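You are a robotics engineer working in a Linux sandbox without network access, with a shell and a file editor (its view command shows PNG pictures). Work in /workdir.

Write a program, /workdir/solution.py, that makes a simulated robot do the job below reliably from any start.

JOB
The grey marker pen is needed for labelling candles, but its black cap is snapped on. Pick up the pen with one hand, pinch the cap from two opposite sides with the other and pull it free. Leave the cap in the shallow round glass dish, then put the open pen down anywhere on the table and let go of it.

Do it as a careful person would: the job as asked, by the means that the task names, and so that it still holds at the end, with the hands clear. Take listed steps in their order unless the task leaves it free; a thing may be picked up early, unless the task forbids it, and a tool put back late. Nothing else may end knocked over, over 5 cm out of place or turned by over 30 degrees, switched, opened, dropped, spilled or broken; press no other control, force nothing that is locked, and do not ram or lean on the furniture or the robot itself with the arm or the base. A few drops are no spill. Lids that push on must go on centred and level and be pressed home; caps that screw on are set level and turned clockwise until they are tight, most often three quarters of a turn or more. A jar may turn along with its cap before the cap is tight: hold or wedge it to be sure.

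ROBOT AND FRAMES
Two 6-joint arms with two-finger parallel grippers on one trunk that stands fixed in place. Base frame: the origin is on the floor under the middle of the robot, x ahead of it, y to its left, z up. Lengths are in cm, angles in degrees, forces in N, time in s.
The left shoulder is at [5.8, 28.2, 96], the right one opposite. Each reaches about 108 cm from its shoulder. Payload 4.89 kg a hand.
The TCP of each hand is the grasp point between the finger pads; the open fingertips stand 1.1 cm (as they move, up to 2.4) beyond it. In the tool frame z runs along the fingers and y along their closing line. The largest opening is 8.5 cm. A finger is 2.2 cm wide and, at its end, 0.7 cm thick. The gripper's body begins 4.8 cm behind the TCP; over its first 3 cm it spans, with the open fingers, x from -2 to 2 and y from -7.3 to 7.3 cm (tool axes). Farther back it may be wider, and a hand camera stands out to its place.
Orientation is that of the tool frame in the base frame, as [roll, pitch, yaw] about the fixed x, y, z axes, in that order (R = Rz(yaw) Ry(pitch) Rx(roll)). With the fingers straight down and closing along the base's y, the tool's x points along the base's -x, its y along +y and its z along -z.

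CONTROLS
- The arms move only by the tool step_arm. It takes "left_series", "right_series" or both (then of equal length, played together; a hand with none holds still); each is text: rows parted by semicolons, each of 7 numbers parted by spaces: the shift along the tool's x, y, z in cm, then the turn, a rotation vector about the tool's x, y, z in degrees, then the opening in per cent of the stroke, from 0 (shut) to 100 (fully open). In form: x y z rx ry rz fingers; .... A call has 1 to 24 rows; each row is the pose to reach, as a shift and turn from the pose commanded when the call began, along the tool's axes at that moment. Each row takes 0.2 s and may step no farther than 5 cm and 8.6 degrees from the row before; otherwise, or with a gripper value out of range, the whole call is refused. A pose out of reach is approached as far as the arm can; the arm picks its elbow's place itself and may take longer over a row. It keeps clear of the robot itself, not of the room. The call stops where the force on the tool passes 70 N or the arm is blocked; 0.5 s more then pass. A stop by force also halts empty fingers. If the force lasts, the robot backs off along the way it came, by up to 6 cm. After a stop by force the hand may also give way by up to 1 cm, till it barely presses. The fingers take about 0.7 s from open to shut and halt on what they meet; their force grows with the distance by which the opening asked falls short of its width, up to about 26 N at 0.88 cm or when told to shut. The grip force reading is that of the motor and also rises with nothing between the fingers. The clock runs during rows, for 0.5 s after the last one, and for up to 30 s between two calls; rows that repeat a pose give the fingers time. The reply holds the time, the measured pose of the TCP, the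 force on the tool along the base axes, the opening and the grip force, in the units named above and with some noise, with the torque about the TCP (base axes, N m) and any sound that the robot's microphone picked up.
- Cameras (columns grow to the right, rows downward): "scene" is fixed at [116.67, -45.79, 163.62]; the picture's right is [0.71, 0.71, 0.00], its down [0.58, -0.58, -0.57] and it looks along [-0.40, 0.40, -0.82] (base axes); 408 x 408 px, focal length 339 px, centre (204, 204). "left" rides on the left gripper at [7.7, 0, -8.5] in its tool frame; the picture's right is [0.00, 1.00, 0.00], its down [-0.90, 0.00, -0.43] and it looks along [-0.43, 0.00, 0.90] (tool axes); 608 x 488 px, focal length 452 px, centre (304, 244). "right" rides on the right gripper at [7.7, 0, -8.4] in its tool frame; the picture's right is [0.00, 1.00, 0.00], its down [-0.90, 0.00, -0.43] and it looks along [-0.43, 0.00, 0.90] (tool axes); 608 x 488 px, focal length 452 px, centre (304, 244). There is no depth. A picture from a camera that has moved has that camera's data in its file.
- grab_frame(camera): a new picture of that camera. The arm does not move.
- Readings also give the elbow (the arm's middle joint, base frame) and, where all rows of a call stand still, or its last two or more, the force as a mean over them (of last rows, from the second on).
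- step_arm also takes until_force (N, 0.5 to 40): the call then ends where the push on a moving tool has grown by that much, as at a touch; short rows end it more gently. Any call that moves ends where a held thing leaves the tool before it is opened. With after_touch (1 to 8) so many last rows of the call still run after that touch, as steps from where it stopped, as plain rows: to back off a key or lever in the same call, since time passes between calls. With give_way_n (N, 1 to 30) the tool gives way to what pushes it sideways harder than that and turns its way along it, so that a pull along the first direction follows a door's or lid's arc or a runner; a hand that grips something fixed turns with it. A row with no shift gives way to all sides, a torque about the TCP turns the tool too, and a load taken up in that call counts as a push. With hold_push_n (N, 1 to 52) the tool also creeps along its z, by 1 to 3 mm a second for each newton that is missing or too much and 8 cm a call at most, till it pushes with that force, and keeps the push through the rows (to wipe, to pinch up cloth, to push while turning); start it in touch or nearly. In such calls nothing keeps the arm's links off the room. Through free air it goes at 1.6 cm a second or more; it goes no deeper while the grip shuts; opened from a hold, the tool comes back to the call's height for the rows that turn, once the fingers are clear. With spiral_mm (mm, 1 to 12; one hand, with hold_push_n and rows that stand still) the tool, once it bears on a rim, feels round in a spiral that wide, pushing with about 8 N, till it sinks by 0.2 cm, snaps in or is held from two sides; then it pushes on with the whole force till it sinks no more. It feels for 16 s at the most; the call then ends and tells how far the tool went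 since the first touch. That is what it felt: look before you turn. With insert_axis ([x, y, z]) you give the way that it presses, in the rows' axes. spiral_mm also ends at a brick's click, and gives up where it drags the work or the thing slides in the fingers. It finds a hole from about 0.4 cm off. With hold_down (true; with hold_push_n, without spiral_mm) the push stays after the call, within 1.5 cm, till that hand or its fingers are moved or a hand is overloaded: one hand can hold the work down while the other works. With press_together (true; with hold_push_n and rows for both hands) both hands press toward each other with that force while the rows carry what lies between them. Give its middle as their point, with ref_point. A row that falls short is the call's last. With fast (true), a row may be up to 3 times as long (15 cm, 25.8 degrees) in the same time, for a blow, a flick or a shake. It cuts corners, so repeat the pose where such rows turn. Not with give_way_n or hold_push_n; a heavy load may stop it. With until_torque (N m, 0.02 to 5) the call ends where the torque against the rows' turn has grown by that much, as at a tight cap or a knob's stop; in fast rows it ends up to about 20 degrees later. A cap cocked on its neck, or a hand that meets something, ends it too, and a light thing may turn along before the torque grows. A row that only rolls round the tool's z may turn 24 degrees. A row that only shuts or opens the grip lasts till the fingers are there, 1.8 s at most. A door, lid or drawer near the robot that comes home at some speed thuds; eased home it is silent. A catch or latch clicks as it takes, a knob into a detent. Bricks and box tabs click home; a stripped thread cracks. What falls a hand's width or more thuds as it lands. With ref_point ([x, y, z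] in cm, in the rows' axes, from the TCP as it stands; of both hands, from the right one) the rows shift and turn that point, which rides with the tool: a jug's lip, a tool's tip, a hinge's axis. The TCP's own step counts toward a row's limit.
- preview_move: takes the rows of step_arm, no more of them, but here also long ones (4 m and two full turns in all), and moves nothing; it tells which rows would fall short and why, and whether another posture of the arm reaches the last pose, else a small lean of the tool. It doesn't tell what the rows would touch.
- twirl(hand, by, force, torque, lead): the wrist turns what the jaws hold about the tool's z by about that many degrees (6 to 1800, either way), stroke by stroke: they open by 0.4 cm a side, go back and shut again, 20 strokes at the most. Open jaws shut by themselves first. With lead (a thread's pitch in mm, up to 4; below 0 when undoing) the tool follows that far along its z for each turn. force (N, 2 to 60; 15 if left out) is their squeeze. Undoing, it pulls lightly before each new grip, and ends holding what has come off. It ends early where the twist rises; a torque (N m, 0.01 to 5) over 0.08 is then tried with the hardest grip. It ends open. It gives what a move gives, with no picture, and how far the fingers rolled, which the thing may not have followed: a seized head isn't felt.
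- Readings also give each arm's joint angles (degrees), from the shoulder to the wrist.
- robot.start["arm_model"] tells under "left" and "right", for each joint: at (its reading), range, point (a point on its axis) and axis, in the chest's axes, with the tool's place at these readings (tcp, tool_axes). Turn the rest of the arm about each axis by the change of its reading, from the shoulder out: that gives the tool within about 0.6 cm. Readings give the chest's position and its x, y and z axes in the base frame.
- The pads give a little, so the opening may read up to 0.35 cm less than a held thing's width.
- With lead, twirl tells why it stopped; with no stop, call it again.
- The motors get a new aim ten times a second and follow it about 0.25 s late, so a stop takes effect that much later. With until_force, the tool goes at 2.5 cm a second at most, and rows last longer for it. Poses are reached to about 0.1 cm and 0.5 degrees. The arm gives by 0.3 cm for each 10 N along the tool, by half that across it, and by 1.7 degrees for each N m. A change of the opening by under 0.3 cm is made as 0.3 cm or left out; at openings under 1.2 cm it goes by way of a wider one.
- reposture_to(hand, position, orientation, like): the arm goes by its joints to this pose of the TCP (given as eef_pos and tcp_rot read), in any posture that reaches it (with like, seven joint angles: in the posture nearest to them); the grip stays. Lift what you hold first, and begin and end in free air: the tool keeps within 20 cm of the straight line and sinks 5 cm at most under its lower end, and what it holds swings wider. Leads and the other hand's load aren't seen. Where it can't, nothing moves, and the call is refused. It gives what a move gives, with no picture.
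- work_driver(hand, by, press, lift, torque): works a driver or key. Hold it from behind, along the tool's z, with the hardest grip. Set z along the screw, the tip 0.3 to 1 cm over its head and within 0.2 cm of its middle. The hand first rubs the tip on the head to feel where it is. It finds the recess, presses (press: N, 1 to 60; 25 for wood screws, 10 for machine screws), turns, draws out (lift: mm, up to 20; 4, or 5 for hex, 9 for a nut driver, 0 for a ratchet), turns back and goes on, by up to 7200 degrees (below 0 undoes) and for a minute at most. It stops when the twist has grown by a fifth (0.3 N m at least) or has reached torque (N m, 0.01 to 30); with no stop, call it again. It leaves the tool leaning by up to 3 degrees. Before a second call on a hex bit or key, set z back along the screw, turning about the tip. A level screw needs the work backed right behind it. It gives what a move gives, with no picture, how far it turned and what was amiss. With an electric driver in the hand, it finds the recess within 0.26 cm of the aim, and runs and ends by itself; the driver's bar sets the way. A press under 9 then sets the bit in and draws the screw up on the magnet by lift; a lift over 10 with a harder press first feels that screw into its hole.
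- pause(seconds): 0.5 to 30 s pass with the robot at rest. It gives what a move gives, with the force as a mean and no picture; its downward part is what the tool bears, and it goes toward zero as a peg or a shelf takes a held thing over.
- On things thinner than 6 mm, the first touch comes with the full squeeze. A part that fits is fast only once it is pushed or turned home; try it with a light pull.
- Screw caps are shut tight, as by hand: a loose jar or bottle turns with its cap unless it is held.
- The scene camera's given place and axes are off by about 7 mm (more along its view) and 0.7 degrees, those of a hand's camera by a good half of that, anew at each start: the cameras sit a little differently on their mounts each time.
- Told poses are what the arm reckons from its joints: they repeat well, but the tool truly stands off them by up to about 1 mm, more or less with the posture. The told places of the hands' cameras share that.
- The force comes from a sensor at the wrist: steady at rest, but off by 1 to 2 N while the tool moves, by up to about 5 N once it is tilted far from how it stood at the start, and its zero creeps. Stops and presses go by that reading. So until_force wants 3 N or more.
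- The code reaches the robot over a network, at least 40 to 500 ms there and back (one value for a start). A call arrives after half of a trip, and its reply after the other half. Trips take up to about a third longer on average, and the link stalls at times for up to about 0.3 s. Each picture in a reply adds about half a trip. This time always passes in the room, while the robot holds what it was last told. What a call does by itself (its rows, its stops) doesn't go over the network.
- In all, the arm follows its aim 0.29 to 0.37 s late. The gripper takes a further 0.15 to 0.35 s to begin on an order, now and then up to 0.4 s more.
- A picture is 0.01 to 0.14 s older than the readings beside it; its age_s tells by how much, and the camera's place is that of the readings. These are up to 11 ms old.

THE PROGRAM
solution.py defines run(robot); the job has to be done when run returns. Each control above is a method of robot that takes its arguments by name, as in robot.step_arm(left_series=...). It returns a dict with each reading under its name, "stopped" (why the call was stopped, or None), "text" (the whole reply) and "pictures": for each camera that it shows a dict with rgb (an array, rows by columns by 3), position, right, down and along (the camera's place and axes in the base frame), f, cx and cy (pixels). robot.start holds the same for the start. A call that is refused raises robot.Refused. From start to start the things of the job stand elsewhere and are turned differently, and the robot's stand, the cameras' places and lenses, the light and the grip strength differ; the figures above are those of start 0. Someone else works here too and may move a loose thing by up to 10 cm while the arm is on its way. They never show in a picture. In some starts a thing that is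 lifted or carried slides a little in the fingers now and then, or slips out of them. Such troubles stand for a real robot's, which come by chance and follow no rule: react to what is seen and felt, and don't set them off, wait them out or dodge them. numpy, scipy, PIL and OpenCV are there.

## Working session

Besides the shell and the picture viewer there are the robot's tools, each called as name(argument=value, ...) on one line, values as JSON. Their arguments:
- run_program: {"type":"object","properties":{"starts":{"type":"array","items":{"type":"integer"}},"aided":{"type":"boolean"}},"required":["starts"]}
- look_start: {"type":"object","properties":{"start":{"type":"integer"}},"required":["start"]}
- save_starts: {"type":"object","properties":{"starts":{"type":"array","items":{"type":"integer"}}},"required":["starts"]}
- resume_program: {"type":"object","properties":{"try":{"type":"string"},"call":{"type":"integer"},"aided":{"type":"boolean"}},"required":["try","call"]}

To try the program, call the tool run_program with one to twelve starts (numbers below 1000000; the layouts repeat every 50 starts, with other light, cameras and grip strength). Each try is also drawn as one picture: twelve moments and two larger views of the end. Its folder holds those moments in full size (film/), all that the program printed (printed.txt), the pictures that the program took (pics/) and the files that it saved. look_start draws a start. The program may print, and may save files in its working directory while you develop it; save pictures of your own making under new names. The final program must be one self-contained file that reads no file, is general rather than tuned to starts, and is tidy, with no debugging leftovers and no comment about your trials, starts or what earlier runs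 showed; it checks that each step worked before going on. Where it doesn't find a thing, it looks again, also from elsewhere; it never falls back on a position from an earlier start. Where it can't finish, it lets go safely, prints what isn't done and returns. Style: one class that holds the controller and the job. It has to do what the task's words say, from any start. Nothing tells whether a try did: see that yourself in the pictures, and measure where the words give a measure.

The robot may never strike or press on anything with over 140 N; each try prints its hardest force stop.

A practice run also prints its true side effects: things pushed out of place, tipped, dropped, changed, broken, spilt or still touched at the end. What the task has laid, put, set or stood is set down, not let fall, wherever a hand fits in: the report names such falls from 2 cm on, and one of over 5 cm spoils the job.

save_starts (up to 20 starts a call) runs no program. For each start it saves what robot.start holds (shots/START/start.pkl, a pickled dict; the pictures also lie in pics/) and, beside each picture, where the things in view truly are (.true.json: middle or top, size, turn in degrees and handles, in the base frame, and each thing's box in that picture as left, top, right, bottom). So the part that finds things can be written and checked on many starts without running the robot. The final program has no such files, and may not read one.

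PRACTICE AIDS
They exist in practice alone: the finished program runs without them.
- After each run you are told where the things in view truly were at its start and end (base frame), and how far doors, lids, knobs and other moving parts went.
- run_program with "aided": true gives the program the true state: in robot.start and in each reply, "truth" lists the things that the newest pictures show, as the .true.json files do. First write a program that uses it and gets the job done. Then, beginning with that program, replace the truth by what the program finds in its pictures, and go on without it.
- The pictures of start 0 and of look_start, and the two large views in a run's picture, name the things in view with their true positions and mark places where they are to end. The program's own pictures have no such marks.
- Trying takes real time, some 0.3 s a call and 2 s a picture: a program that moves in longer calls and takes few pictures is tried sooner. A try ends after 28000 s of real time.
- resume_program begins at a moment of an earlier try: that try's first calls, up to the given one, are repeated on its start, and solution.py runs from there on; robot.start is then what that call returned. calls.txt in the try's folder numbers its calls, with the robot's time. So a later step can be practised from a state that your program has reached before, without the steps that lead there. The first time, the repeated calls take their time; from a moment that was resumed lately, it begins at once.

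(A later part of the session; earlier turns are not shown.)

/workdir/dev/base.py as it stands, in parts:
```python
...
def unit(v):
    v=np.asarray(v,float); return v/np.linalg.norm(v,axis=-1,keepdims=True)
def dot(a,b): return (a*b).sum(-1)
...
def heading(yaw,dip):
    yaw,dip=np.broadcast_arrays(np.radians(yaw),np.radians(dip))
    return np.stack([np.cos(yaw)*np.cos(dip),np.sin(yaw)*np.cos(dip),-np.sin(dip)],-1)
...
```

```bash
cd /workdir; cat > dev/vis.py <<'EOF'
import glob,json,time,itertools
from types import SimpleNamespace
from scipy.optimize import least_squares
from scipy import ndimage
exec(open('/workdir/dev/base.py').read())
def load(run,sel=None):
    V=[]
    for f in sorted(glob.glob(f'/workdir/runs/{run}/pics/*.png')):
        if '/000_' in f or 'scene' in f: continue
        j=json.load(open(f[:-4]+'.json')); rgb=cv2.imread(f)[...,::-1].copy()
        v=SimpleNamespace(rgb=rgb,hand=f.split('_')[-1][:-4],told=(np.array(j['position']),Rot.from_matrix(np.column_stack([j['right'],j['down'],j['along']])).as_matrix()),f=j['f'],c=np.array([j['cx']-.5,j['cy']-.5]),name=f.split('/')[-1])
        v.pos,v.R=v.told; v.grey=cv2.cvtColor(rgb,cv2.COLOR_RGB2GRAY)
        m=np.ones(v.grey.shape,np.uint8); poly=np.array([[-1,350],[95,298],[150,298],[150,385],[105,490],[-1,490]])
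        cv2.fillPoly(m,[poly,poly*[-1,1]+[608,0]],0); v.mask=m
        V.append(v)
    return V
def truth(st):
    T={}
    for c in ['scene','left','right']:
        for t in json.load(open(f'/workdir/shots/{st%50}/pics/000_{c}.true.json'))['things']: T[t['name']]=np.array(t['centre'])
    return T
def project(v,P):
    d=(P-v.pos)@v.R
    return d[...,:2]/np.maximum(d[...,2:],1e-3)*v.f+v.c
def rays(v,uv):
    d=(np.asarray(uv,float)-v.c)/v.f
    return np.concatenate([d,np.ones_like(d[...,:1])],-1)@v.R.T
def mount(v,x):
    v.pos=v.told[0]+v.told[1]@x[:3]; v.R=v.told[1]@Rot.from_rotvec(x[3:],degrees=True).as_matrix()
def calibrate(V):
    sift=cv2.SIFT_create(900,contrastThreshold=0.02); K=[]
    for v in V:
        k,d=sift.detectAndCompute(v.grey,v.mask); K.append((np.array([p.pt for p in k])-.25,d))
    pairs=[]; bf=cv2.BFMatcher()
    def gap(i,j,a,b):
        A,B=rays(V[i],a),rays(V[j],b); t=V[j].pos-V[i].pos
        na,nb=np.cross(t,A),np.cross(t,B)
        return dot(na,B)*V[i].f/np.sqrt(((na@V[j].R[:,:2])**2).sum(1)+((nb@V[i].R[:,:2])**2).sum(1))
    for i,j in itertools.combinations(range(len(V)),2):
        if not 4<np.linalg.norm(V[i].pos-V[j].pos)<40: continue
        m=[a for a,b in bf.knnMatch(K[i][1],K[j][1],2) if a.distance<.7*b.distance]
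        if len(m)<8: continue
        a,b=K[i][0][[x.queryIdx for x in m]],K[j][0][[x.trainIdx for x in m]]
        ok=np.abs(gap(i,j,a,b))<15
        if ok.sum()>=8: pairs.append((i,j,a[ok],b[ok]))
    def res(x):
        for v in V: mount(v,x[:6] if v.hand=='left' else x[6:])
        return np.concatenate([gap(*p) for p in pairs]+[x/1.0])
    x=np.zeros(12)
    for sc in (3,1,.4): x=least_squares(res,x,loss='cauchy',f_scale=sc,diff_step=None,max_nfev=12).x
    r=res(x); return x,len(r),np.median(np.abs(r))
EOF
cat > /tmp/t.py <<'EOF'
exec(open('/workdir/dev/vis.py').read())
import pickle
C={}
for run in ['009_start6']+['010_start%d'%s for s in (0,4,7,9,11,16,18,2)]:
    V=load(run); t=time.time(); x,n,m=calibrate(V); print(run,x,n,'%.2f %.1fs'%(m,time.time()-t)); C[run]=x
    V=load(run); x2,n,m=calibrate([v for i,v in enumerate(V) if i//2%3!=1]); print('      diff',x2-x)
pickle.dump(C,open('/workdir/dev/cal.pkl','wb'))
EOF
python3 /tmp/t.py
```

```text
009_start6 [ 0.27  0.34 -0.69  0.01  0.41 -0.33  0.19  0.13 -0.84 -0.46  0.13  0.16] 3342 0.39 3.6s
      diff [ 0.01 -0.09  0.07 -0.05 -0.06  0.02  0.05 -0.04  0.   -0.06 -0.06  0.  ]
010_start0 [-0.15  0.17 -0.22  0.01  0.01  0.07  0.47  0.35 -1.09  0.02  0.04  0.16] 5320 0.31 4.0s
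      diff [-0.05 -0.02  0.16  0.03  0.05 -0.02 -0.01 -0.02  0.17  0.03  0.02  0.  ]
010_start4 [ 0.27 -0.22 -0.02  0.09  0.12 -0.29  0.3   0.09 -0.02  0.27  0.26 -0.36] 4444 0.30 3.8s
      diff [ 0.    0.03 -0.06  0.02 -0.01  0.03 -0.   -0.06  0.01 -0.08  0.01 -0.01]
010_start7 [-0.35 -0.25 -0.11 -0.07  0.17 -0.14 -0.16 -0.4   0.17 -0.34 -0.35 -0.03] 3514 0.40 3.5s
      diff [ 0.07 -0.03  0.33  0.09 -0.02 -0.07 -0.13 -0.02  0.33  0.06  0.14 -0.  ]
010_start9 [-0.2   0.16 -0.09 -0.03 -0.06 -0.07  0.21 -0.11  0.01 -0.02 -0.25 -0.32] 4622 0.30 3.4s
      diff [-0.03 -0.04  0.03 -0.02  0.03  0.01 -0.03 -0.03  0.04 -0.03  0.04  0.  ]
010_start11 [-0.18  0.19 -0.11 -0.02 -0.38  0.38  0.36  0.24 -0.56  0.02 -0.33  0.23] 4492 0.35 3.4s
      diff [-0.01  0.05 -0.14 -0.01 -0.01  0.01  0.11  0.02 -0.15 -0.02 -0.11 -0.  ]
010_start16 [ 0.44 -0.52 -0.67 -0.19  0.03  0.06 -0.03  0.27  0.61 -0.04  0.07 -0.47] 3219 0.37 3.2s
      diff [ 0.03 -0.04  0.33  0.03  0.   -0.07 -0.01 -0.05  0.29  0.03  0.03 -0.  ]
010_start18 [ 0.11 -0.19 -0.   -0.01  0.25  0.18  0.64 -0.04  0.44  0.16  0.03  0.16] 3349 0.45 3.9s
      diff [-0.01 -0.03  0.06  0.01  0.01 -0.05 -0.01  0.02  0.04  0.04  0.02 -0.01]
010_start2 [ 0.42 -0.43 -0.35  0.52  0.4  -0.38 -0.02 -0.41  0.46  0.29  0.38 -0.16] 3341 0.43 4.1s
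      diff [ 0.03  0.05 -0.44 -0.06 -0.09  0.18  0.06 -0.06 -0.31 -0.15 -0.07  0.07]
```

```bash
cd /workdir; cat > /tmp/t.py <<'EOF'
exec(open('/workdir/dev/vis.py').read())
C=pickle.load(open('dev/cal.pkl','rb')); out=[]
for run in ['010_start0','010_start18','010_start4']:
    V=load(run); st=pickle.load(open(f'shots/{run.split("start")[1]}/start.pkl','rb')); row=[]
    for h,x in (('left',C[run][:6]),('right',C[run][6:])):
        W=[v for v in V if v.hand==h]
        g=np.median([np.log(v.grey+8.) for v in W],0)
        G=np.median([np.stack([cv2.Sobel(np.log(v.grey+8.),6,1,0),cv2.Sobel(np.log(v.grey+8.),6,0,1)],-1) for v in W],0)
        im=cv2.cvtColor(np.clip(np.linalg.norm(G,axis=-1)*80,0,255).astype(np.uint8),cv2.COLOR_GRAY2BGR)
        p=st['pictures'][h]; Rt=Rot.from_euler('xyz',st[h+'_tcp_rot'],degrees=True).as_matrix()
        v=SimpleNamespace(told=(Rt.T@(p['position']-np.array(st[h+'_eef_pos'])),Rt.T@np.column_stack([p['right'],p['down'],p['along']])),f=p['f'],c=np.array([303.5,243.5])); mount(v,x)
        print(run,h,v.told[0],v.told[1][:,2],st[h+'_gripper_width'])
        im=cv2.resize(im,None,fx=3,fy=3,interpolation=cv2.INTER_NEAREST)
        for s in (-1,1):
            for P in [(1.1,4.265,1.1),(1.1,4.965,1.1),(-1.1,4.265,1.1),(1.1,4.265,-2.65),(-1.1,4.265,-2.65),(1.1,4.965,-2.65)]:
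                u=project(v,np.array(P)*[1,s,1]); cv2.circle(im,tuple(((u+.5)*3).astype(int)),3,(0,0,255),-1)
        row.append(np.hstack([im[870:,:480],im[870:,-480:]]))
    out.append(np.hstack(row))
cv2.imwrite('pics/a.png',np.vstack(out[:2]))
EOF
python3 /tmp/t.py
```

```text
010_start0 left [ 7.77  0.05 -8.46] [-0.43  0.    0.9 ] 8.53
010_start0 right [ 7.7   0.02 -8.43] [-0.43  0.    0.9 ] 8.53
010_start18 left [ 7.63  0.06 -8.48] [-0.43  0.    0.9 ] 8.53
010_start18 right [ 7.65  0.   -8.48] [-0.43  0.    0.9 ] 8.53
010_start4 left [ 7.66  0.04 -8.48] [-0.43  0.    0.9 ] 8.52
010_start4 right [ 7.64 -0.02 -8.46] [-0.43 -0.    0.9 ] 8.52
```

View /workdir/pics/a.png

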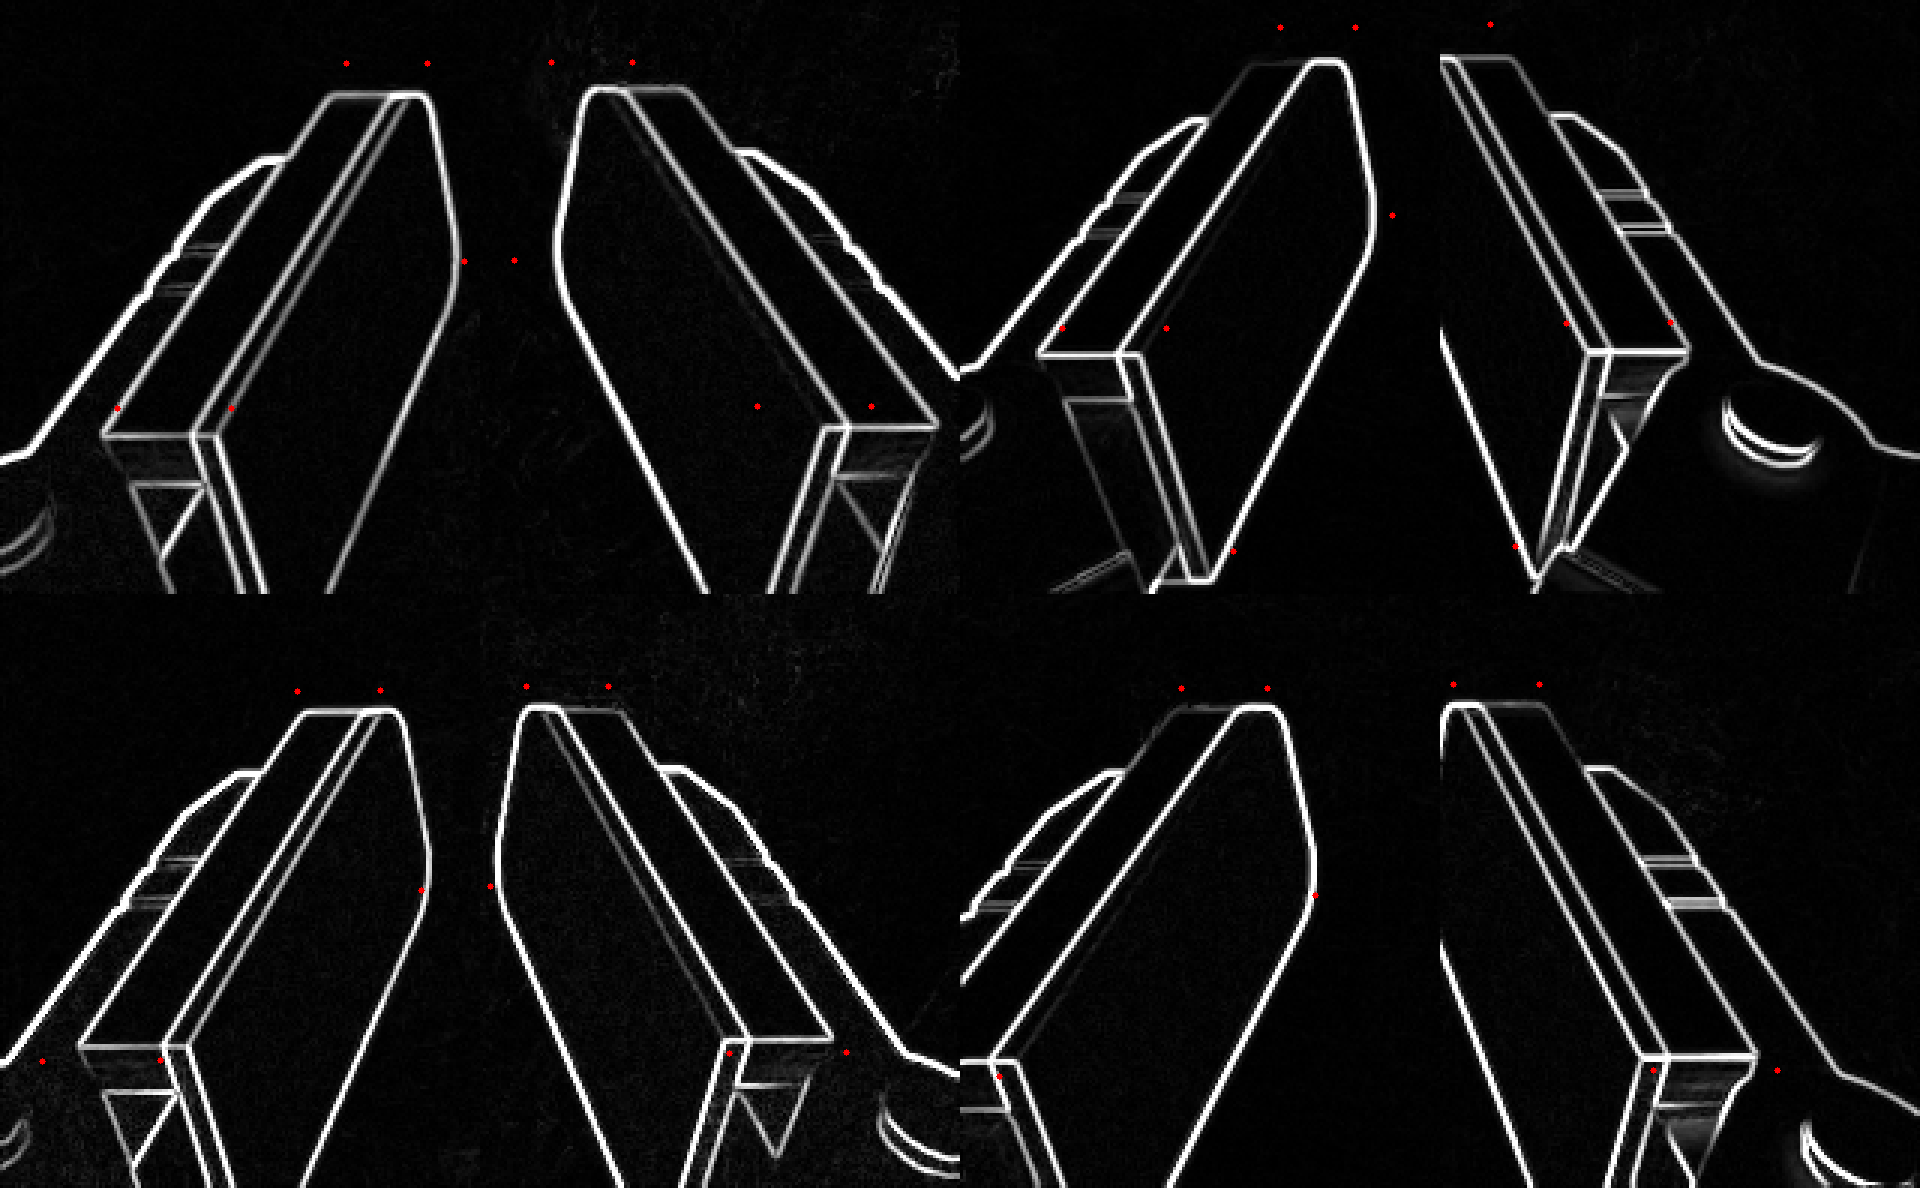

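```bash
cd /workdir; cat > /tmp/t0.py <<'EOF'
exec(open('/workdir/dev/vis.py').read())
for h in('left','right'):
    A=[]
    for s in range(50):
        st=pickle.load(open(f'shots/{s}/start.pkl','rb')); p=st['pictures'][h]; Rt=Rot.from_euler('xyz',st[h+'_tcp_rot'],degrees=True).as_matrix()
        A.append(np.r_[Rt.T@(p['position']-np.array(st[h+'_eef_pos'])),np.degrees(np.arcsin(Rt.T@p['along']))])
    print(np.mean(A,0).round(3).tolist(),np.std(A,0))
EOF
python3 /tmp/t0.py
cat >> dev/vis.py <<'EOF'
from scipy.optimize import minimize
def sample(img,uv):
    sh=uv.shape[:-1]; uv=uv.reshape(-1,2).astype(np.float32); n=len(uv); pad=-n%1024
    uv=np.concatenate([uv,np.zeros((pad,2),np.float32)]).reshape(-1,1024,2)
    return cv2.remap(img,uv,None,cv2.INTER_LINEAR).reshape((-1,)+img.shape[2:])[:n].reshape(sh+img.shape[2:])
def slopes(img):
    return np.stack([cv2.Sobel(img,cv2.CV_32F,1,0),cv2.Sobel(img,cv2.CV_32F,0,1)],-1)/8
ca,sa=np.cos(np.radians(25.45)),np.sin(np.radians(25.45))
CAM=(np.array([7.69,0,-8.46]),np.array([[0,-ca,-sa],[1,0,0],[0,-sa,ca]]))
def fit_fingers(W,x):
    G=np.median([slopes(np.log(v.grey+np.float32(12))) for v in W],0).astype(np.float32)
    v=SimpleNamespace(told=CAM,f=W[0].f,c=W[0].c); t=np.linspace(0,1,12)[:,None]; P=[];Q=[]
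    for a,b,out in (((-1.1,4.26,.4),(-1.1,4.26,-1.6),(0,-1,0)),((.5,4.26,1.1),(-.5,4.26,1.1),(0,-1,0)),((.93,4.35,.93),(.93,4.9,.93),(1,0,1))):
        for s in(1,-1):
            P.append((a+t*np.subtract(b,a))*[1,s,1]); Q.append(np.multiply(out,[1,s,1]))
    P=np.array(P); mount(v,x); U=project(v,P); T=unit(U[:,-1]-U[:,0]); N=T[:,::-1]*[1,-1]
    N*=np.sign(dot(N,project(v,P[:,0]+.1*np.array(Q))-U[:,0]))[:,None]
    def score(t,G):
        d=(P-(CAM[0]+t@CAM[1].T)[...,None,None,:])@v.R
        return np.sqrt(np.maximum(dot(sample(G,d[...,:2]/d[...,2:]*v.f+v.c),N[:,None]),0)).mean((-1,-2))
    g=np.arange(-1.2,1.21,.08); T=np.stack(np.meshgrid(g,g,g),-1).reshape(-1,3); t=T[np.argmax(score(T,cv2.GaussianBlur(G,(0,0),2.5)))]
    g=np.arange(-.12,.121,.015); T=t+np.stack(np.meshgrid(g,g,g),-1).reshape(-1,3); s=score(T,cv2.GaussianBlur(G,(0,0),1)); 
    return T[np.argmax(s)],s.max()
EOF
cat > /tmp/t.py <<'EOF'
exec(open('/workdir/dev/vis.py').read())
C=pickle.load(open('dev/cal.pkl','rb')); D=[]
for run in C:
    V=load(run)
    for h,x in (('left',C[run][:6]),('right',C[run][6:])):
        t,s=fit_fingers([v for v in V if v.hand==h],x); print(run,h,x[:3],t,t-x[:3],'%.2f'%s); D.append(t-x[:3])
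print(np.mean(D,0),np.std(D,0))
EOF
time python3 /tmp/t.py
```

```text
[7.676, 0.006, -8.469, -25.496, -0.011, 64.503] [0.07 0.06 0.04 0.06 0.06 0.06]
[7.679, 0.001, -8.45, -25.486, -0.011, 64.515] [0.03 0.02 0.02 0.05 0.07 0.05]
009_start6 left [ 0.27  0.34 -0.69] [ 0.23  0.32 -0.49] [-0.05 -0.02  0.19] 0.50
009_start6 right [ 0.19  0.13 -0.84] [ 0.19  0.11 -0.75] [-0.   -0.02  0.09] 0.47
010_start0 left [-0.15  0.17 -0.22] [-0.24  0.18  0.27] [-0.09  0.    0.49] 0.48
010_start0 right [ 0.47  0.35 -1.09] [ 0.5   0.31 -0.7 ] [ 0.02 -0.04  0.39] 0.49
010_start4 left [ 0.27 -0.22 -0.02] [ 0.23 -0.14 -0.13] [-0.04  0.07 -0.11] 0.49
010_start4 right [ 0.3   0.09 -0.02] [ 0.29  0.23 -0.13] [-0.01  0.13 -0.11] 0.55
010_start7 left [-0.35 -0.25 -0.11] [-0.22 -0.16 -0.17] [ 0.13  0.09 -0.06] 0.52
010_start7 right [-0.16 -0.4   0.17] [-0.16 -0.33  0.26] [-0.    0.06  0.08] 0.47
010_start9 left [-0.2   0.16 -0.09] [-0.22  0.18  0.13] [-0.02  0.02  0.21] 0.54
010_start9 right [ 0.21 -0.11  0.01] [ 0.19 -0.11  0.08] [-0.02  0.    0.07] 0.48
010_start11 left [-0.18  0.19 -0.11] [-0.19  0.19 -0.  ] [-0.02  0.    0.1 ] 0.50
010_start11 right [ 0.36  0.24 -0.56] [ 0.35  0.29 -0.41] [-0.01  0.05  0.14] 0.54
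010_start16 left [ 0.44 -0.52 -0.67] [ 0.43 -0.56 -0.64] [-0.01 -0.04  0.03] 0.54
010_start16 right [-0.03  0.27  0.61] [-0.05  0.26  0.77] [-0.02 -0.01  0.15] 0.48
010_start18 left [ 0.11 -0.19 -0.  ] [ 0.11 -0.09 -0.14] [ 0.    0.09 -0.14] 0.49
010_start18 right [ 0.64 -0.04  0.44] [0.64 0.05 0.34] [ 0.    0.09 -0.11] 0.51
010_start2 left [ 0.42 -0.43 -0.35] [ 0.37 -0.38 -0.32] [-0.05  0.04  0.03] 0.49
010_start2 right [-0.02 -0.41  0.46] [-0.06 -0.37  0.45] [-0.05  0.04 -0.01] 0.45
[-0.01  0.03  0.08] [0.04 0.05 0.17]
real	0m8.317s
user	0m7.873s
sys	0m0.796s
```

```bash
cd /workdir; python3 - <<'EOF'
s=open('dev/vis.py').read()
old=s[s.index("    def res(x):"):s.index("from scipy.optimize import minimize")]
new='''    X={h:np.zeros(6) for h in('left','right')}
    def res(w):
        for v in V: mount(v,np.r_[X[v.hand][:3],w[:3] if v.hand=='left' else w[3:]])
        return np.concatenate([gap(*p) for p in pairs]+[w])
    w=np.zeros(6)
    for sc in (1.5,.5,.4):
        for h in X: X[h][:3]=fit_fingers([v for v in V if v.hand==h],X[h])[0]
        w=least_squares(res,w,loss='cauchy',f_scale=sc,max_nfev=12).x; X['left'][3:]=w[:3]; X['right'][3:]=w[3:]
    r=res(w); return np.r_[X['left'],X['right']],len(r),np.median(np.abs(r))
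'''
s=s.replace(old,new).replace("np.array([7.69,0,-8.46])","np.array([7.68,0,-8.46])").replace("25.45","25.49")
s+='''
def loadc(run):
    V=load(run); C=pickle.load(open('/workdir/dev/cal.pkl','rb'))
    if run not in C:
        C[run]=calibrate(V[:24])[0]; pickle.dump(C,open('/workdir/dev/cal.pkl','wb'))
    x=C[run]
    for v in V: mount(v,x[:6] if v.hand=='left' else x[6:])
    return V
def on_plane(v,uv,z):
    r=rays(v,uv); return v.pos+r*((z-v.pos[2])/np.minimum(r[...,2],-1e-3))[...,None]
def plane_map(v,z):
    K=np.array([[v.f,0,v.c[0]],[0,v.f,v.c[1]],[0,0,1]])
    return K@v.R.T@np.array([[1,0,-v.pos[0]],[0,1,-v.pos[1]],[0,0,z-v.pos[2]]])
def stereo(V,scale=.67,win=7):
    S=np.array([[scale,0,scale/2-.5],[0,scale,scale/2-.5],[0,0,1]]); N=[];E=[]
    for v in V:
        g=np.log(cv2.resize(cv2.GaussianBlur(v.grey.astype(np.float32),(0,0),.6),None,fx=scale,fy=scale,interpolation=cv2.INTER_AREA)+25)
        d=g-cv2.GaussianBlur(g,(0,0),2.5); s=np.sqrt(cv2.blur(d*d,(win,win)))
        m=cv2.resize(v.mask,g.shape[::-1],interpolation=cv2.INTER_NEAREST)
        N.append((d/np.sqrt(s*s+.008**2)*m).astype(np.float32)); G=np.linalg.norm(slopes(g),axis=-1)
        E.append((G>.018)&(G>.7*cv2.dilate(G,np.ones((3,3))))&(cv2.erode(m,np.ones((9,9)))>0))
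    size=N[0].shape[::-1]; clouds=[]
    probe=np.stack(np.meshgrid(np.linspace(30,578,8),np.linspace(20,400,6)),-1).reshape(-1,2)
    for i,v in enumerate(V):
        P=on_plane(v,probe,82); sc=[]
        for j,w in enumerate(V):
            u=project(w,P); b=np.linalg.norm(w.pos-v.pos)
            sc.append(0 if b<5 else sample(w.mask,u).mean()/max(b,11))
        nb=np.argsort(sc)[::-1][:6]
        Z=v.pos[2]-1/np.linspace(1/(v.pos[2]-70),1/max(v.pos[2]-104,14),130)
        vv,uu=np.nonzero(E[i]); C=np.empty((len(Z),len(nb),len(uu)),np.float32); idx=vv*size[0]+uu
        for k,z in enumerate(Z):
            back=np.linalg.inv(S@plane_map(v,z))
            for n,j in enumerate(nb):
                w=cv2.warpPerspective(N[j],S@plane_map(V[j],z)@back,size,flags=cv2.INTER_LINEAR|cv2.WARP_INVERSE_MAP)
                C[k,n]=cv2.blur(w*N[i],(win,win)).ravel()[idx]/np.sqrt(cv2.blur(w*w,(win,win)).ravel()[idx]+.1)
        C/=np.sqrt(cv2.blur(N[i]**2,(win,win)).ravel()[idx]+.1)
        C=np.sort(C,1)[:,-4:].mean(1); k=C.argmax(0); best=C.max(0)
        far=np.abs(np.arange(len(Z))[:,None]-k)>3; second=np.where(far,C,0).max(0)
        ok=(best>.55)&(best-second>.08)&(k>0)&(k<len(Z)-1); k=k[ok]; cols=np.nonzero(ok)[0]
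        a,b,c=C[k-1,cols],C[k,cols],C[k+1,cols]; z=np.interp(k+.5*(a-c)/(a-2*b+c-1e-6),np.arange(len(Z)),Z)
        clouds.append(on_plane(v,(np.c_[uu,vv][ok]+.5)/scale-.5,z))
    return clouds
from scipy.spatial import cKDTree
def fuse(clouds,need=2,r=.45):
    P=np.concatenate(clouds); n=sum(np.isfinite(cKDTree(c).query(P,distance_upper_bound=r)[0]).astype(int) for c in clouds if len(c))
    return P[n>need]
def hpic(P,k=6):
    H=np.zeros((75*k,115*k),np.float32); ij=((P[:,:2]-[60,-70])*k).astype(int); ok=(ij>=0).all(1)&(ij<H.shape).all(1)
    np.maximum.at(H,(ij[ok,0],ij[ok,1]),P[ok,2]); H=cv2.dilate(H,np.ones((2,2)))
    im=cv2.applyColorMap(np.clip((H-73)*8.5,0,255).astype(np.uint8),cv2.COLORMAP_TURBO); im[H==0]=0
    return im[::-1,::-1].copy()
'''
open('dev/vis.py','w').write(s)
EOF
cat > /tmp/t.py <<'EOF'
exec(open('/workdir/dev/vis.py').read())
pickle.dump({},open('dev/cal.pkl','wb')); ims=[]
for run in ['010_start%d'%s for s in (0,4,7,18)]:
    V=loadc(run); t=time.time(); cl=stereo(V); pickle.dump(cl,open(f'dev/{run}.pkl','wb')); P=fuse(cl); print(run,sum(map(len,cl)),len(P),time.time()-t); ims.append(hpic(P,7))
cv2.imwrite('pics/a.png',np.vstack([np.hstack(ims[:2]),np.hstack(ims[2:])]))
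EOF
time python3 /tmp/t.py
```

```text
010_start0 199751 181347 18.78837251663208
010_start4 187475 170308 21.025965690612793
010_start7 177746 160966 20.048946857452393
010_start18 171783 155432 18.019351482391357
real	1m34.171s
user	2m6.832s
sys	0m14.342s
```

View /workdir/pics/a.png

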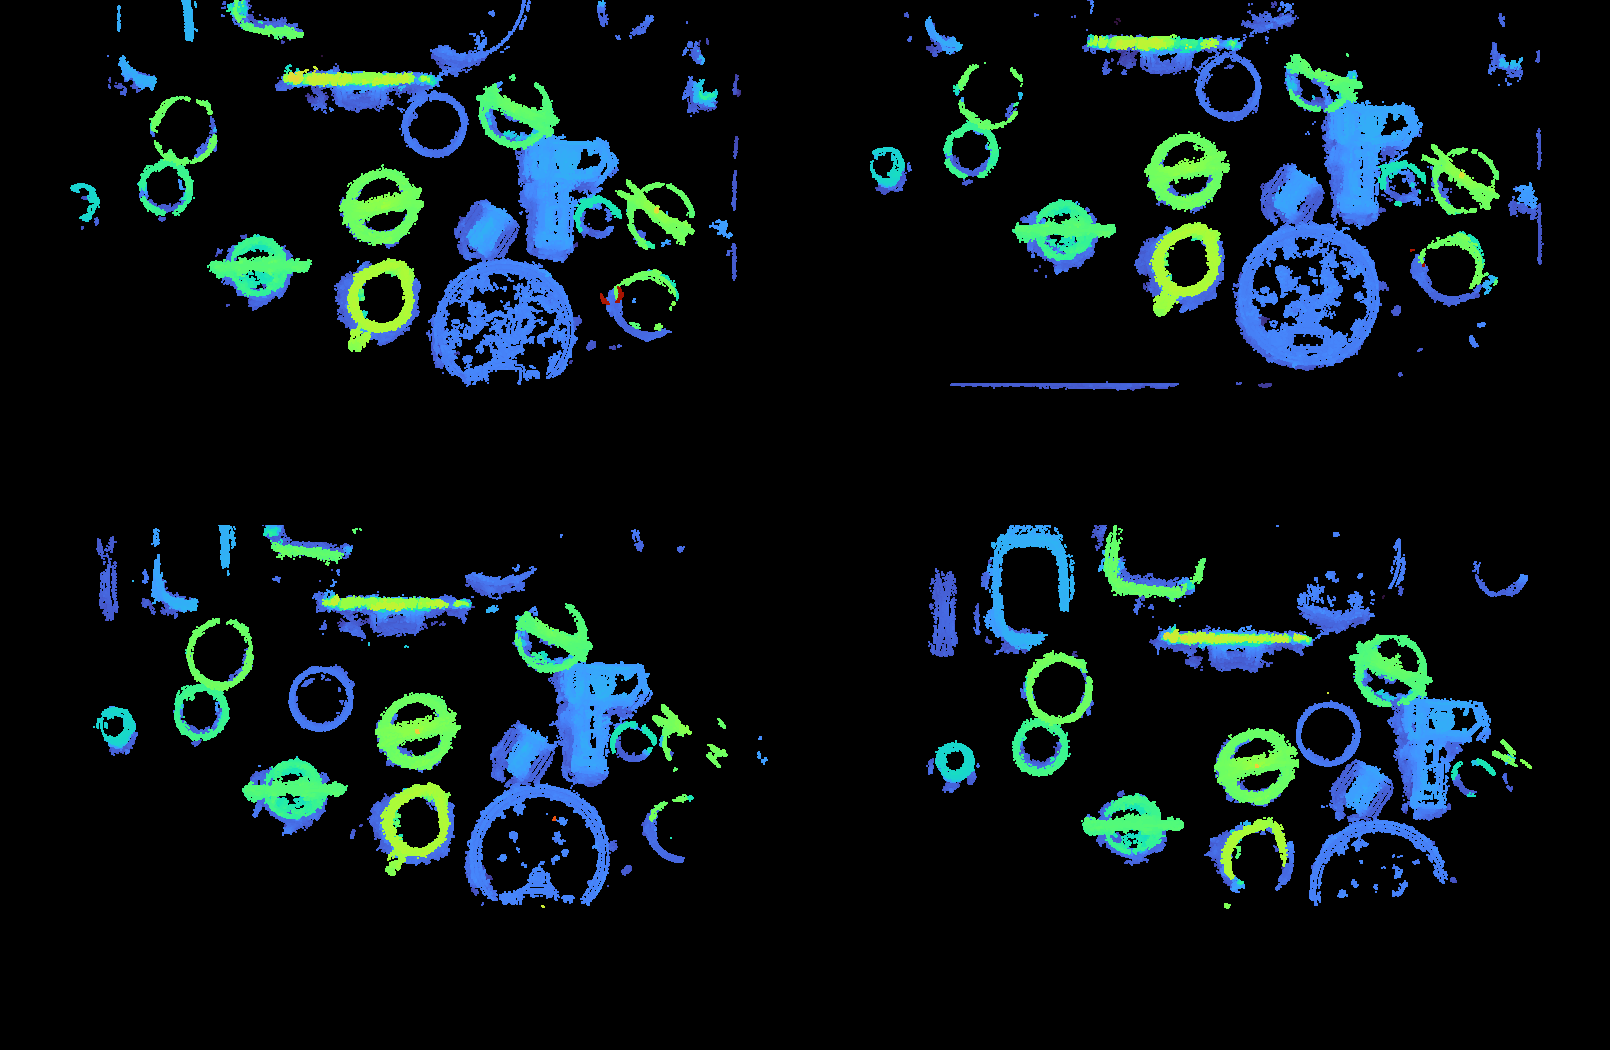

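```bash
cd /workdir; cat > /tmp/t.py <<'EOF'
exec(open('/workdir/dev/vis.py').read())
rows=[]
for s in (0,7,18,11):
    run='010_start%d'%s; V=loadc(run); T=truth(s); d=T['glass dish']; row=[]
    g=np.linspace(-6,6,240); P=np.stack(np.meshgrid(-g,-g,indexing='ij'),-1)+d[:2]; P=np.dstack([P,np.full(P.shape[:2],77.25)])
    for i in (9,11,15,17,19,21,23):
        row.append(sample(V[i].rgb,project(V[i],P))[...,::-1])
    rows.append(np.hstack(row))
    if s!=11:
        P=fuse(pickle.load(open(f'dev/{run}.pkl','rb'))); r=np.linalg.norm(P[:,:2]-d[:2],axis=1); m=(r<4.8)&(r>3.6); print(np.percentile(r[m],[10,50,90]),np.percentile(P[m,2],[10,50,90]),P[m].mean(0)-d, np.percentile(P[(P[:,2]>74)&(P[:,2]<76.8),2],[10,30,50,70]))
cv2.imwrite('pics/a.png',np.vstack(rows))
EOF
time python3 /tmp/t.py
```

```text
[3.83 4.19 4.46] [76.77 77.17 77.45] [-0.52 -0.37  0.43] [75.82 76.15 76.34 76.49]
[3.83 4.17 4.46] [76.78 77.27 77.46] [-0.78  0.22  0.49] [75.81 76.12 76.32 76.49]
[3.95 4.25 4.48] [77.05 77.33 77.48] [-0.47 -0.2   0.58] [75.78 76.08 76.26 76.42]
real	0m9.982s
user	0m11.104s
sys	0m0.554s
```

View /workdir/pics/a.png

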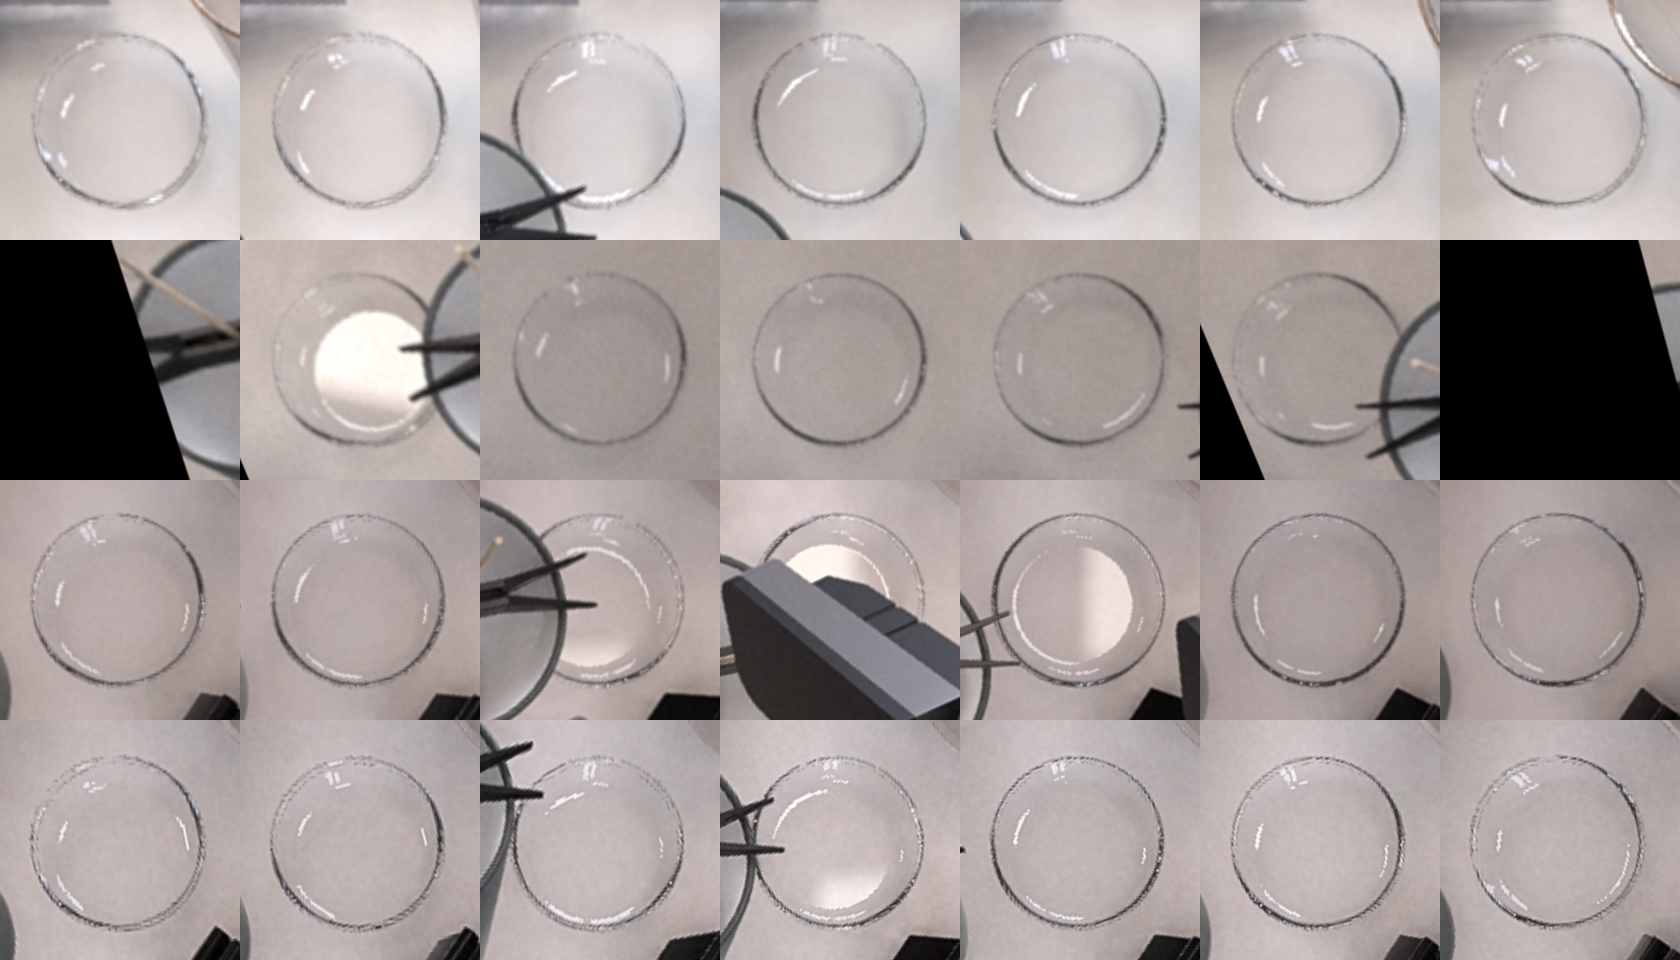

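```bash
cd /workdir; cat >> dev/vis.py <<'EOF'
RIM_R,RIM_H=4.22,1.25
CAP,PEN,RAD=3.7,13.9,.55
def prep(v):
    if not hasattr(v,'log'):
        v.log=np.log(cv2.GaussianBlur(v.rgb.astype(np.float32),(0,0),.7)+20); v.lum=v.log.mean(-1)
        v.level=np.percentile(v.lum[v.mask>0],70)
    return v
def grid(lo,hi,step):
    return np.stack(np.meshgrid(np.arange(lo[0],hi[0],step),np.arange(lo[1],hi[1],step),indexing='ij'),-1)
def flatten(v,img,lo,shape,step,z,interp=cv2.INTER_LINEAR):
    M=plane_map(v,z)@np.array([[0,step,lo[0]],[step,0,lo[1]],[0,0,1]])
    return cv2.warpPerspective(img,M,shape[::-1],flags=interp|cv2.WARP_INVERSE_MAP)
def climb(score,x,spread,rounds=9,n=500,seed=0):
    rng=np.random.default_rng(seed); x=np.array(x,float); C=np.diag(np.square(spread)); best=x
    for k in range(rounds):
        X=rng.multivariate_normal(x,C,n); X[0]=best; s=score(X); top=X[np.argsort(s)[::-1][:n//12]]
        best=top[0]; C=.75*np.cov(top.T)*1.5+.12*C; x=top.mean(0)
    return best,s.max()
def ring_scores(V,X):
    a=np.linspace(0,2*np.pi,60,endpoint=False); D=np.c_[np.cos(a),np.sin(a),0*a]; S=[];W=[]
    for v in V:
        U=[project(v,X[:,None]+D*(RIM_R+d)) for d in(-.3,0,.3)]; i,m,o=[sample(prep(v).lum,u) for u in U]
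        w=sample(v.mask,U[0])*sample(v.mask,U[2]); S.append(np.tanh(np.maximum(np.minimum(i,o)-m,0)/.07)*w); W.append(w)
    return np.sum(S,(0,2))/(np.sum(W,(0,2))+25)
def find_dish(V,lo,hi,z):
    step=.15; shape=grid(lo,hi,step).shape[:2]; a=np.linspace(0,np.pi,20,endpoint=False); pad=int(RIM_R/step)+2
    F=[flatten(v,prep(v).lum,lo,shape,step,z) for v in V]; M=[flatten(v,cv2.erode(v.mask,np.ones((9,9)),borderValue=0),lo,shape,step,z,cv2.INTER_NEAREST) for v in V]
    shift=lambda im,d: cv2.warpAffine(im,np.array([[1,0,-d[1]/step],[0,1,-d[0]/step]]),shape[::-1])
    total=0; seen=np.sum(M,0).astype(np.float32)
    for d in np.c_[np.cos(a),np.sin(a)]:
        r=sum(np.tanh(np.maximum(np.minimum(shift(f,.3*d),shift(f,-.3*d))-f,0)/.07)*m for f,m in zip(F,M))/(seen+.5)
        r=np.minimum(cv2.dilate(r,np.ones((2,2))),.55); total=total+shift(r,RIM_R*d)+shift(r,-RIM_R*d)
    out=[]
    for k in range(4):
        i=np.unravel_index(total.argmax(),shape); c=np.r_[np.array(lo)+np.array(i)*step,z]; raw=total[i]/40
        cv2.circle(total,(int(i[1]),int(i[0])),15,0,-1)
        W=[v for v in V if sample(v.mask,project(v,c[None]))[0]]
        if len(W)<2: continue
        W=sorted(W,key=lambda v:np.linalg.norm(v.pos-c))[:8]
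        out.append(climb(lambda X:ring_scores(W,X),c,[.15,.15,.25],6,150)+(raw,))
    return sorted(out,key=lambda o:-o[1])
def pen_scores(V,X,width,barrel=True,parts=False):
    """X: cap centre, yaw and dip of the way from the cap to the rear end"""
    c,a=X[:,None,:3],heading(X[:,3],X[:,4])[:,None]; out=[]
    tc=np.linspace(-1.2,1.65,6)[:,None]; tb=np.linspace(2.3,11.2,14)[:,None]; te=np.array([-.25,0,.25])[:,None]
    for v in V:
        prep(v); look=unit(c-v.pos); n=unit(np.cross(a,look)); e=np.maximum(width,1.3*np.linalg.norm(c-v.pos,axis=-1,keepdims=True)/v.f)
        slant=dot(a,look)[...,None]; lean=np.sqrt(1-slant**2); bulge=.45*slant/lean
        def step(P,d,img):
            o,i=project(v,P+d),project(v,P-d); w=sample(v.mask,o)*sample(v.mask,i)
            return sample(img,o)-sample(img,i),w
        S=[];W=[]
        def add(x,w,k): S.append((x*w).mean(1)*k); W.append(w.mean(1)*k)
        for s in(1,-1):
            x,w=step(c+a*tc+s*n*(RAD+.03),s*n*e,v.lum); add(np.tanh(x/.6),w,1)
        x,w=step(c+a*(CAP/2-bulge)+n*te,a*e/lean,v.lum) if barrel else step(c+a*(CAP/2+np.abs(bulge))+n*te,a*e/lean,v.lum); add(np.tanh(x/.6),w,.7)
        x,w=step(c-a*(CAP/2+np.abs(bulge)*.8)+n*te,-a*e/lean,v.lum); add(np.tanh(x/.6),w,.7)
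        if barrel:
            for s in(1,-1):
                x,w=step(c+a*tb+s*n*(RAD-.02),s*n*e*.8,v.log); add(np.tanh(np.linalg.norm(x*[.5,.3,.5]+(x-x.mean(-1,keepdims=True))*2,axis=-1)/.2),w,1.2)
            u=project(v,c+a*tb); w=sample(v.mask,u); add(np.clip((sample(v.lum,u)-v.level+.9)/.4,-1,1),w,.6)
        u=project(v,c+a*tc); w=sample(v.mask,u); add(np.clip((v.level-.6-sample(v.lum,u))/.4,-1,1),w,1)
        out.append((np.sum(S,0),np.sum(W,0)))
    S,W=np.transpose(out,(1,0,2))
    if parts: return S/(W+.3)
    return S.sum(0)/(W.sum(0)+.3*len(V))
def fit_pen(V,x,spread,barrel=True):
    spread=np.array(spread,float)
    for width,k in((.35,1),(.16,.35),(.08,.15)):
        x,s=climb(lambda X:pen_scores(V,X,width,barrel),x,spread*k,6,360)
    return x,pen_scores(V,x[None],.16,barrel)[0]
def cap_spots(V,lo,hi,heights):
    step=.25; shape=grid(lo,hi,step).shape[:2]; spots=[]
    D=[np.clip((prep(v).level-.45-v.lum)/.5,0,1).astype(np.float32) for v in V]
    yy=grid((-3,-3),(3.01,3.01),step); K=[]
    for yaw in range(0,180,15):
        u,w=np.abs(yy@heading(yaw,0)[:2]),np.abs(yy@heading(yaw+90,0)[:2]); inner=(u<1.6)&(w<.4); outer=(u<2.9)&(w<1.4)&((w>.85)|(u>2.2))
        K.append((inner/inner.sum()-outer/outer.sum()).astype(np.float32))
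    best=np.zeros(shape); arg=np.zeros(shape+(2,))
    for z in heights:
        M=np.array([flatten(v,v.mask,lo,shape,step,z,cv2.INTER_NEAREST) for v in V]); n=M.sum(0)
        dark=(sum(flatten(v,d,lo,shape,step,z)*m for v,d,m in zip(V,D,M))/np.maximum(n,1)*(n>=2)).astype(np.float32)
        R=np.array([cv2.filter2D(dark,-1,k) for k in K]); r=R.max(0); up=r>best; best[up]=r[up]; arg[up]=np.stack([np.full(shape,z),R.argmax(0)*15],-1)[up]
    for k in range(6):
        i=np.unravel_index(best.argmax(),shape)
        if best[i]<.3: break
        spots.append(np.r_[np.array(lo)+np.array(i)*step,arg[i],best[i]]); cv2.circle(best,(int(i[1]),int(i[0])),7,0,-1)
    return spots
def find_pen(V,lo,hi,table,barrel=True):
    out=[]
    for s in cap_spots(V,lo,hi,table+np.arange(.5,14,.6)):
        W=sorted([v for v in V if sample(v.mask,project(v,s[None,:3]))[0]],key=lambda v:np.linalg.norm(v.pos-s[:3]))[:5]
        if len(W)<2: continue
        X=np.array([[*s[:3],s[3]+t+d,0] for t in(0,180) for d in range(-12,13,3)]); x=X[pen_scores(W,X,.35,barrel).argmax()]
        out.append(fit_pen(W,x,[.3,.3,.4,4,4],barrel)+(s[4],))
    return sorted(out,key=lambda o:-o[1])
EOF
cat > /tmp/t.py <<'EOF'
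exec(open('/workdir/dev/vis.py').read())
for s in (0,4,7,9,11,16,18,2):
    run='010_start%d'%s; V=loadc(run); T=truth(s); t=time.time()
    o=find_dish(V,(66,-60),(132,42),77.2); print(s,'dish',o[0][0]-T['glass dish'],[np.round(x[1:],2).tolist() for x in o],'%.1fs'%(time.time()-t)); t=time.time()
    o=find_pen(V,(66,-45),(120,42),76); print('   pen',o[0][0]-np.r_[T['marker pen']+[0,5.8,0],270,0],[np.round(x[1:],2).tolist() for x in o],'%.1fs'%(time.time()-t))
EOF
time python3 /tmp/t.py
```

```text
0 dish [-0.08  0.07  0.69] [[0.64, 0.4], [0.34, 0.27], [0.29, 0.18], [0.22, 0.22]] 1.6s
   pen [-0.56 -0.06  0.53  2.63  3.47] [[0.74, 0.86], [0.57, 0.72], [0.55, 0.67], [0.52, 0.69], [0.48, 0.7], [0.42, 0.66]] 3.4s
4 dish [-0.07  0.08  0.75] [[0.57, 0.36], [0.36, 0.26], [0.25, 0.23], [0.2, 0.17]] 1.6s
   pen [-0.39 -0.05  0.48  2.91  3.32] [[0.74, 0.87], [0.61, 0.69], [0.6, 0.65], [0.53, 0.69], [0.49, 0.7], [0.47, 0.6]] 3.5s
7 dish [-0.01 -0.01  0.7 ] [[0.72, 0.47], [0.35, 0.26], [0.32, 0.18], [0.29, 0.23]] 1.5s
   pen [-0.12 -0.16 -0.07  1.57  0.66] [[0.71, 0.82], [0.62, 0.65], [0.55, 0.7], [0.54, 0.68], [0.53, 0.69], [0.49, 0.7]] 2.9s
9 dish [0.01 0.01 0.51] [[0.57, 0.44], [0.36, 0.24], [0.25, 0.2], [0.18, 0.16]] 1.6s
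   pen [-0.16 -0.17 -0.12  1.32  0.02] [[0.7, 0.86], [0.58, 0.72], [0.57, 0.68], [0.52, 0.68], [0.5, 0.62], [0.49, 0.7]] 2.9s
11 dish [-0.22  0.15  0.69] [[0.72, 0.4], [0.34, 0.25], [0.26, 0.24], [0.21, 0.18]] 1.2s
   pen [-0.36 -0.12  0.16  1.91  1.16] [[0.7, 0.89], [0.62, 0.7], [0.62, 0.67], [0.53, 0.69], [0.51, 0.71], [0.41, 0.61]] 2.9s
16 dish [-0.11  0.02  0.66] [[0.75, 0.4], [0.35, 0.27], [0.27, 0.24], [0.19, 0.2]] 1.2s
   pen [-0.12 -0.1   0.26 -0.01  0.34] [[0.72, 0.85], [0.59, 0.66], [0.57, 0.7], [0.48, 0.69], [0.43, 0.62], [0.42, 0.64]] 2.6s
18 dish [-0.04  0.09  0.73] [[0.82, 0.42], [0.35, 0.29], [0.3, 0.22], [0.18, 0.22]] 1.4s
   pen [ 0.01 -0.04  0.18 -0.06  0.43] [[0.69, 0.81], [0.65, 0.79], [0.53, 0.7], [0.5, 0.66], [0.49, 0.71], [0.48, 0.65]] 3.1s
2 dish [ 0.12 -0.07  0.56] [[0.78, 0.5], [0.35, 0.29], [0.27, 0.27], [0.22, 0.22]] 1.2s
   pen [ 0.01 -0.11  0.28  0.18  1.03] [[0.77, 0.84], [0.67, 0.81], [0.54, 0.68], [0.53, 0.69], [0.52, 0.65], [0.47, 0.7]] 3.2s
real	0m50.279s
user	0m57.869s
sys	0m2.435s
```

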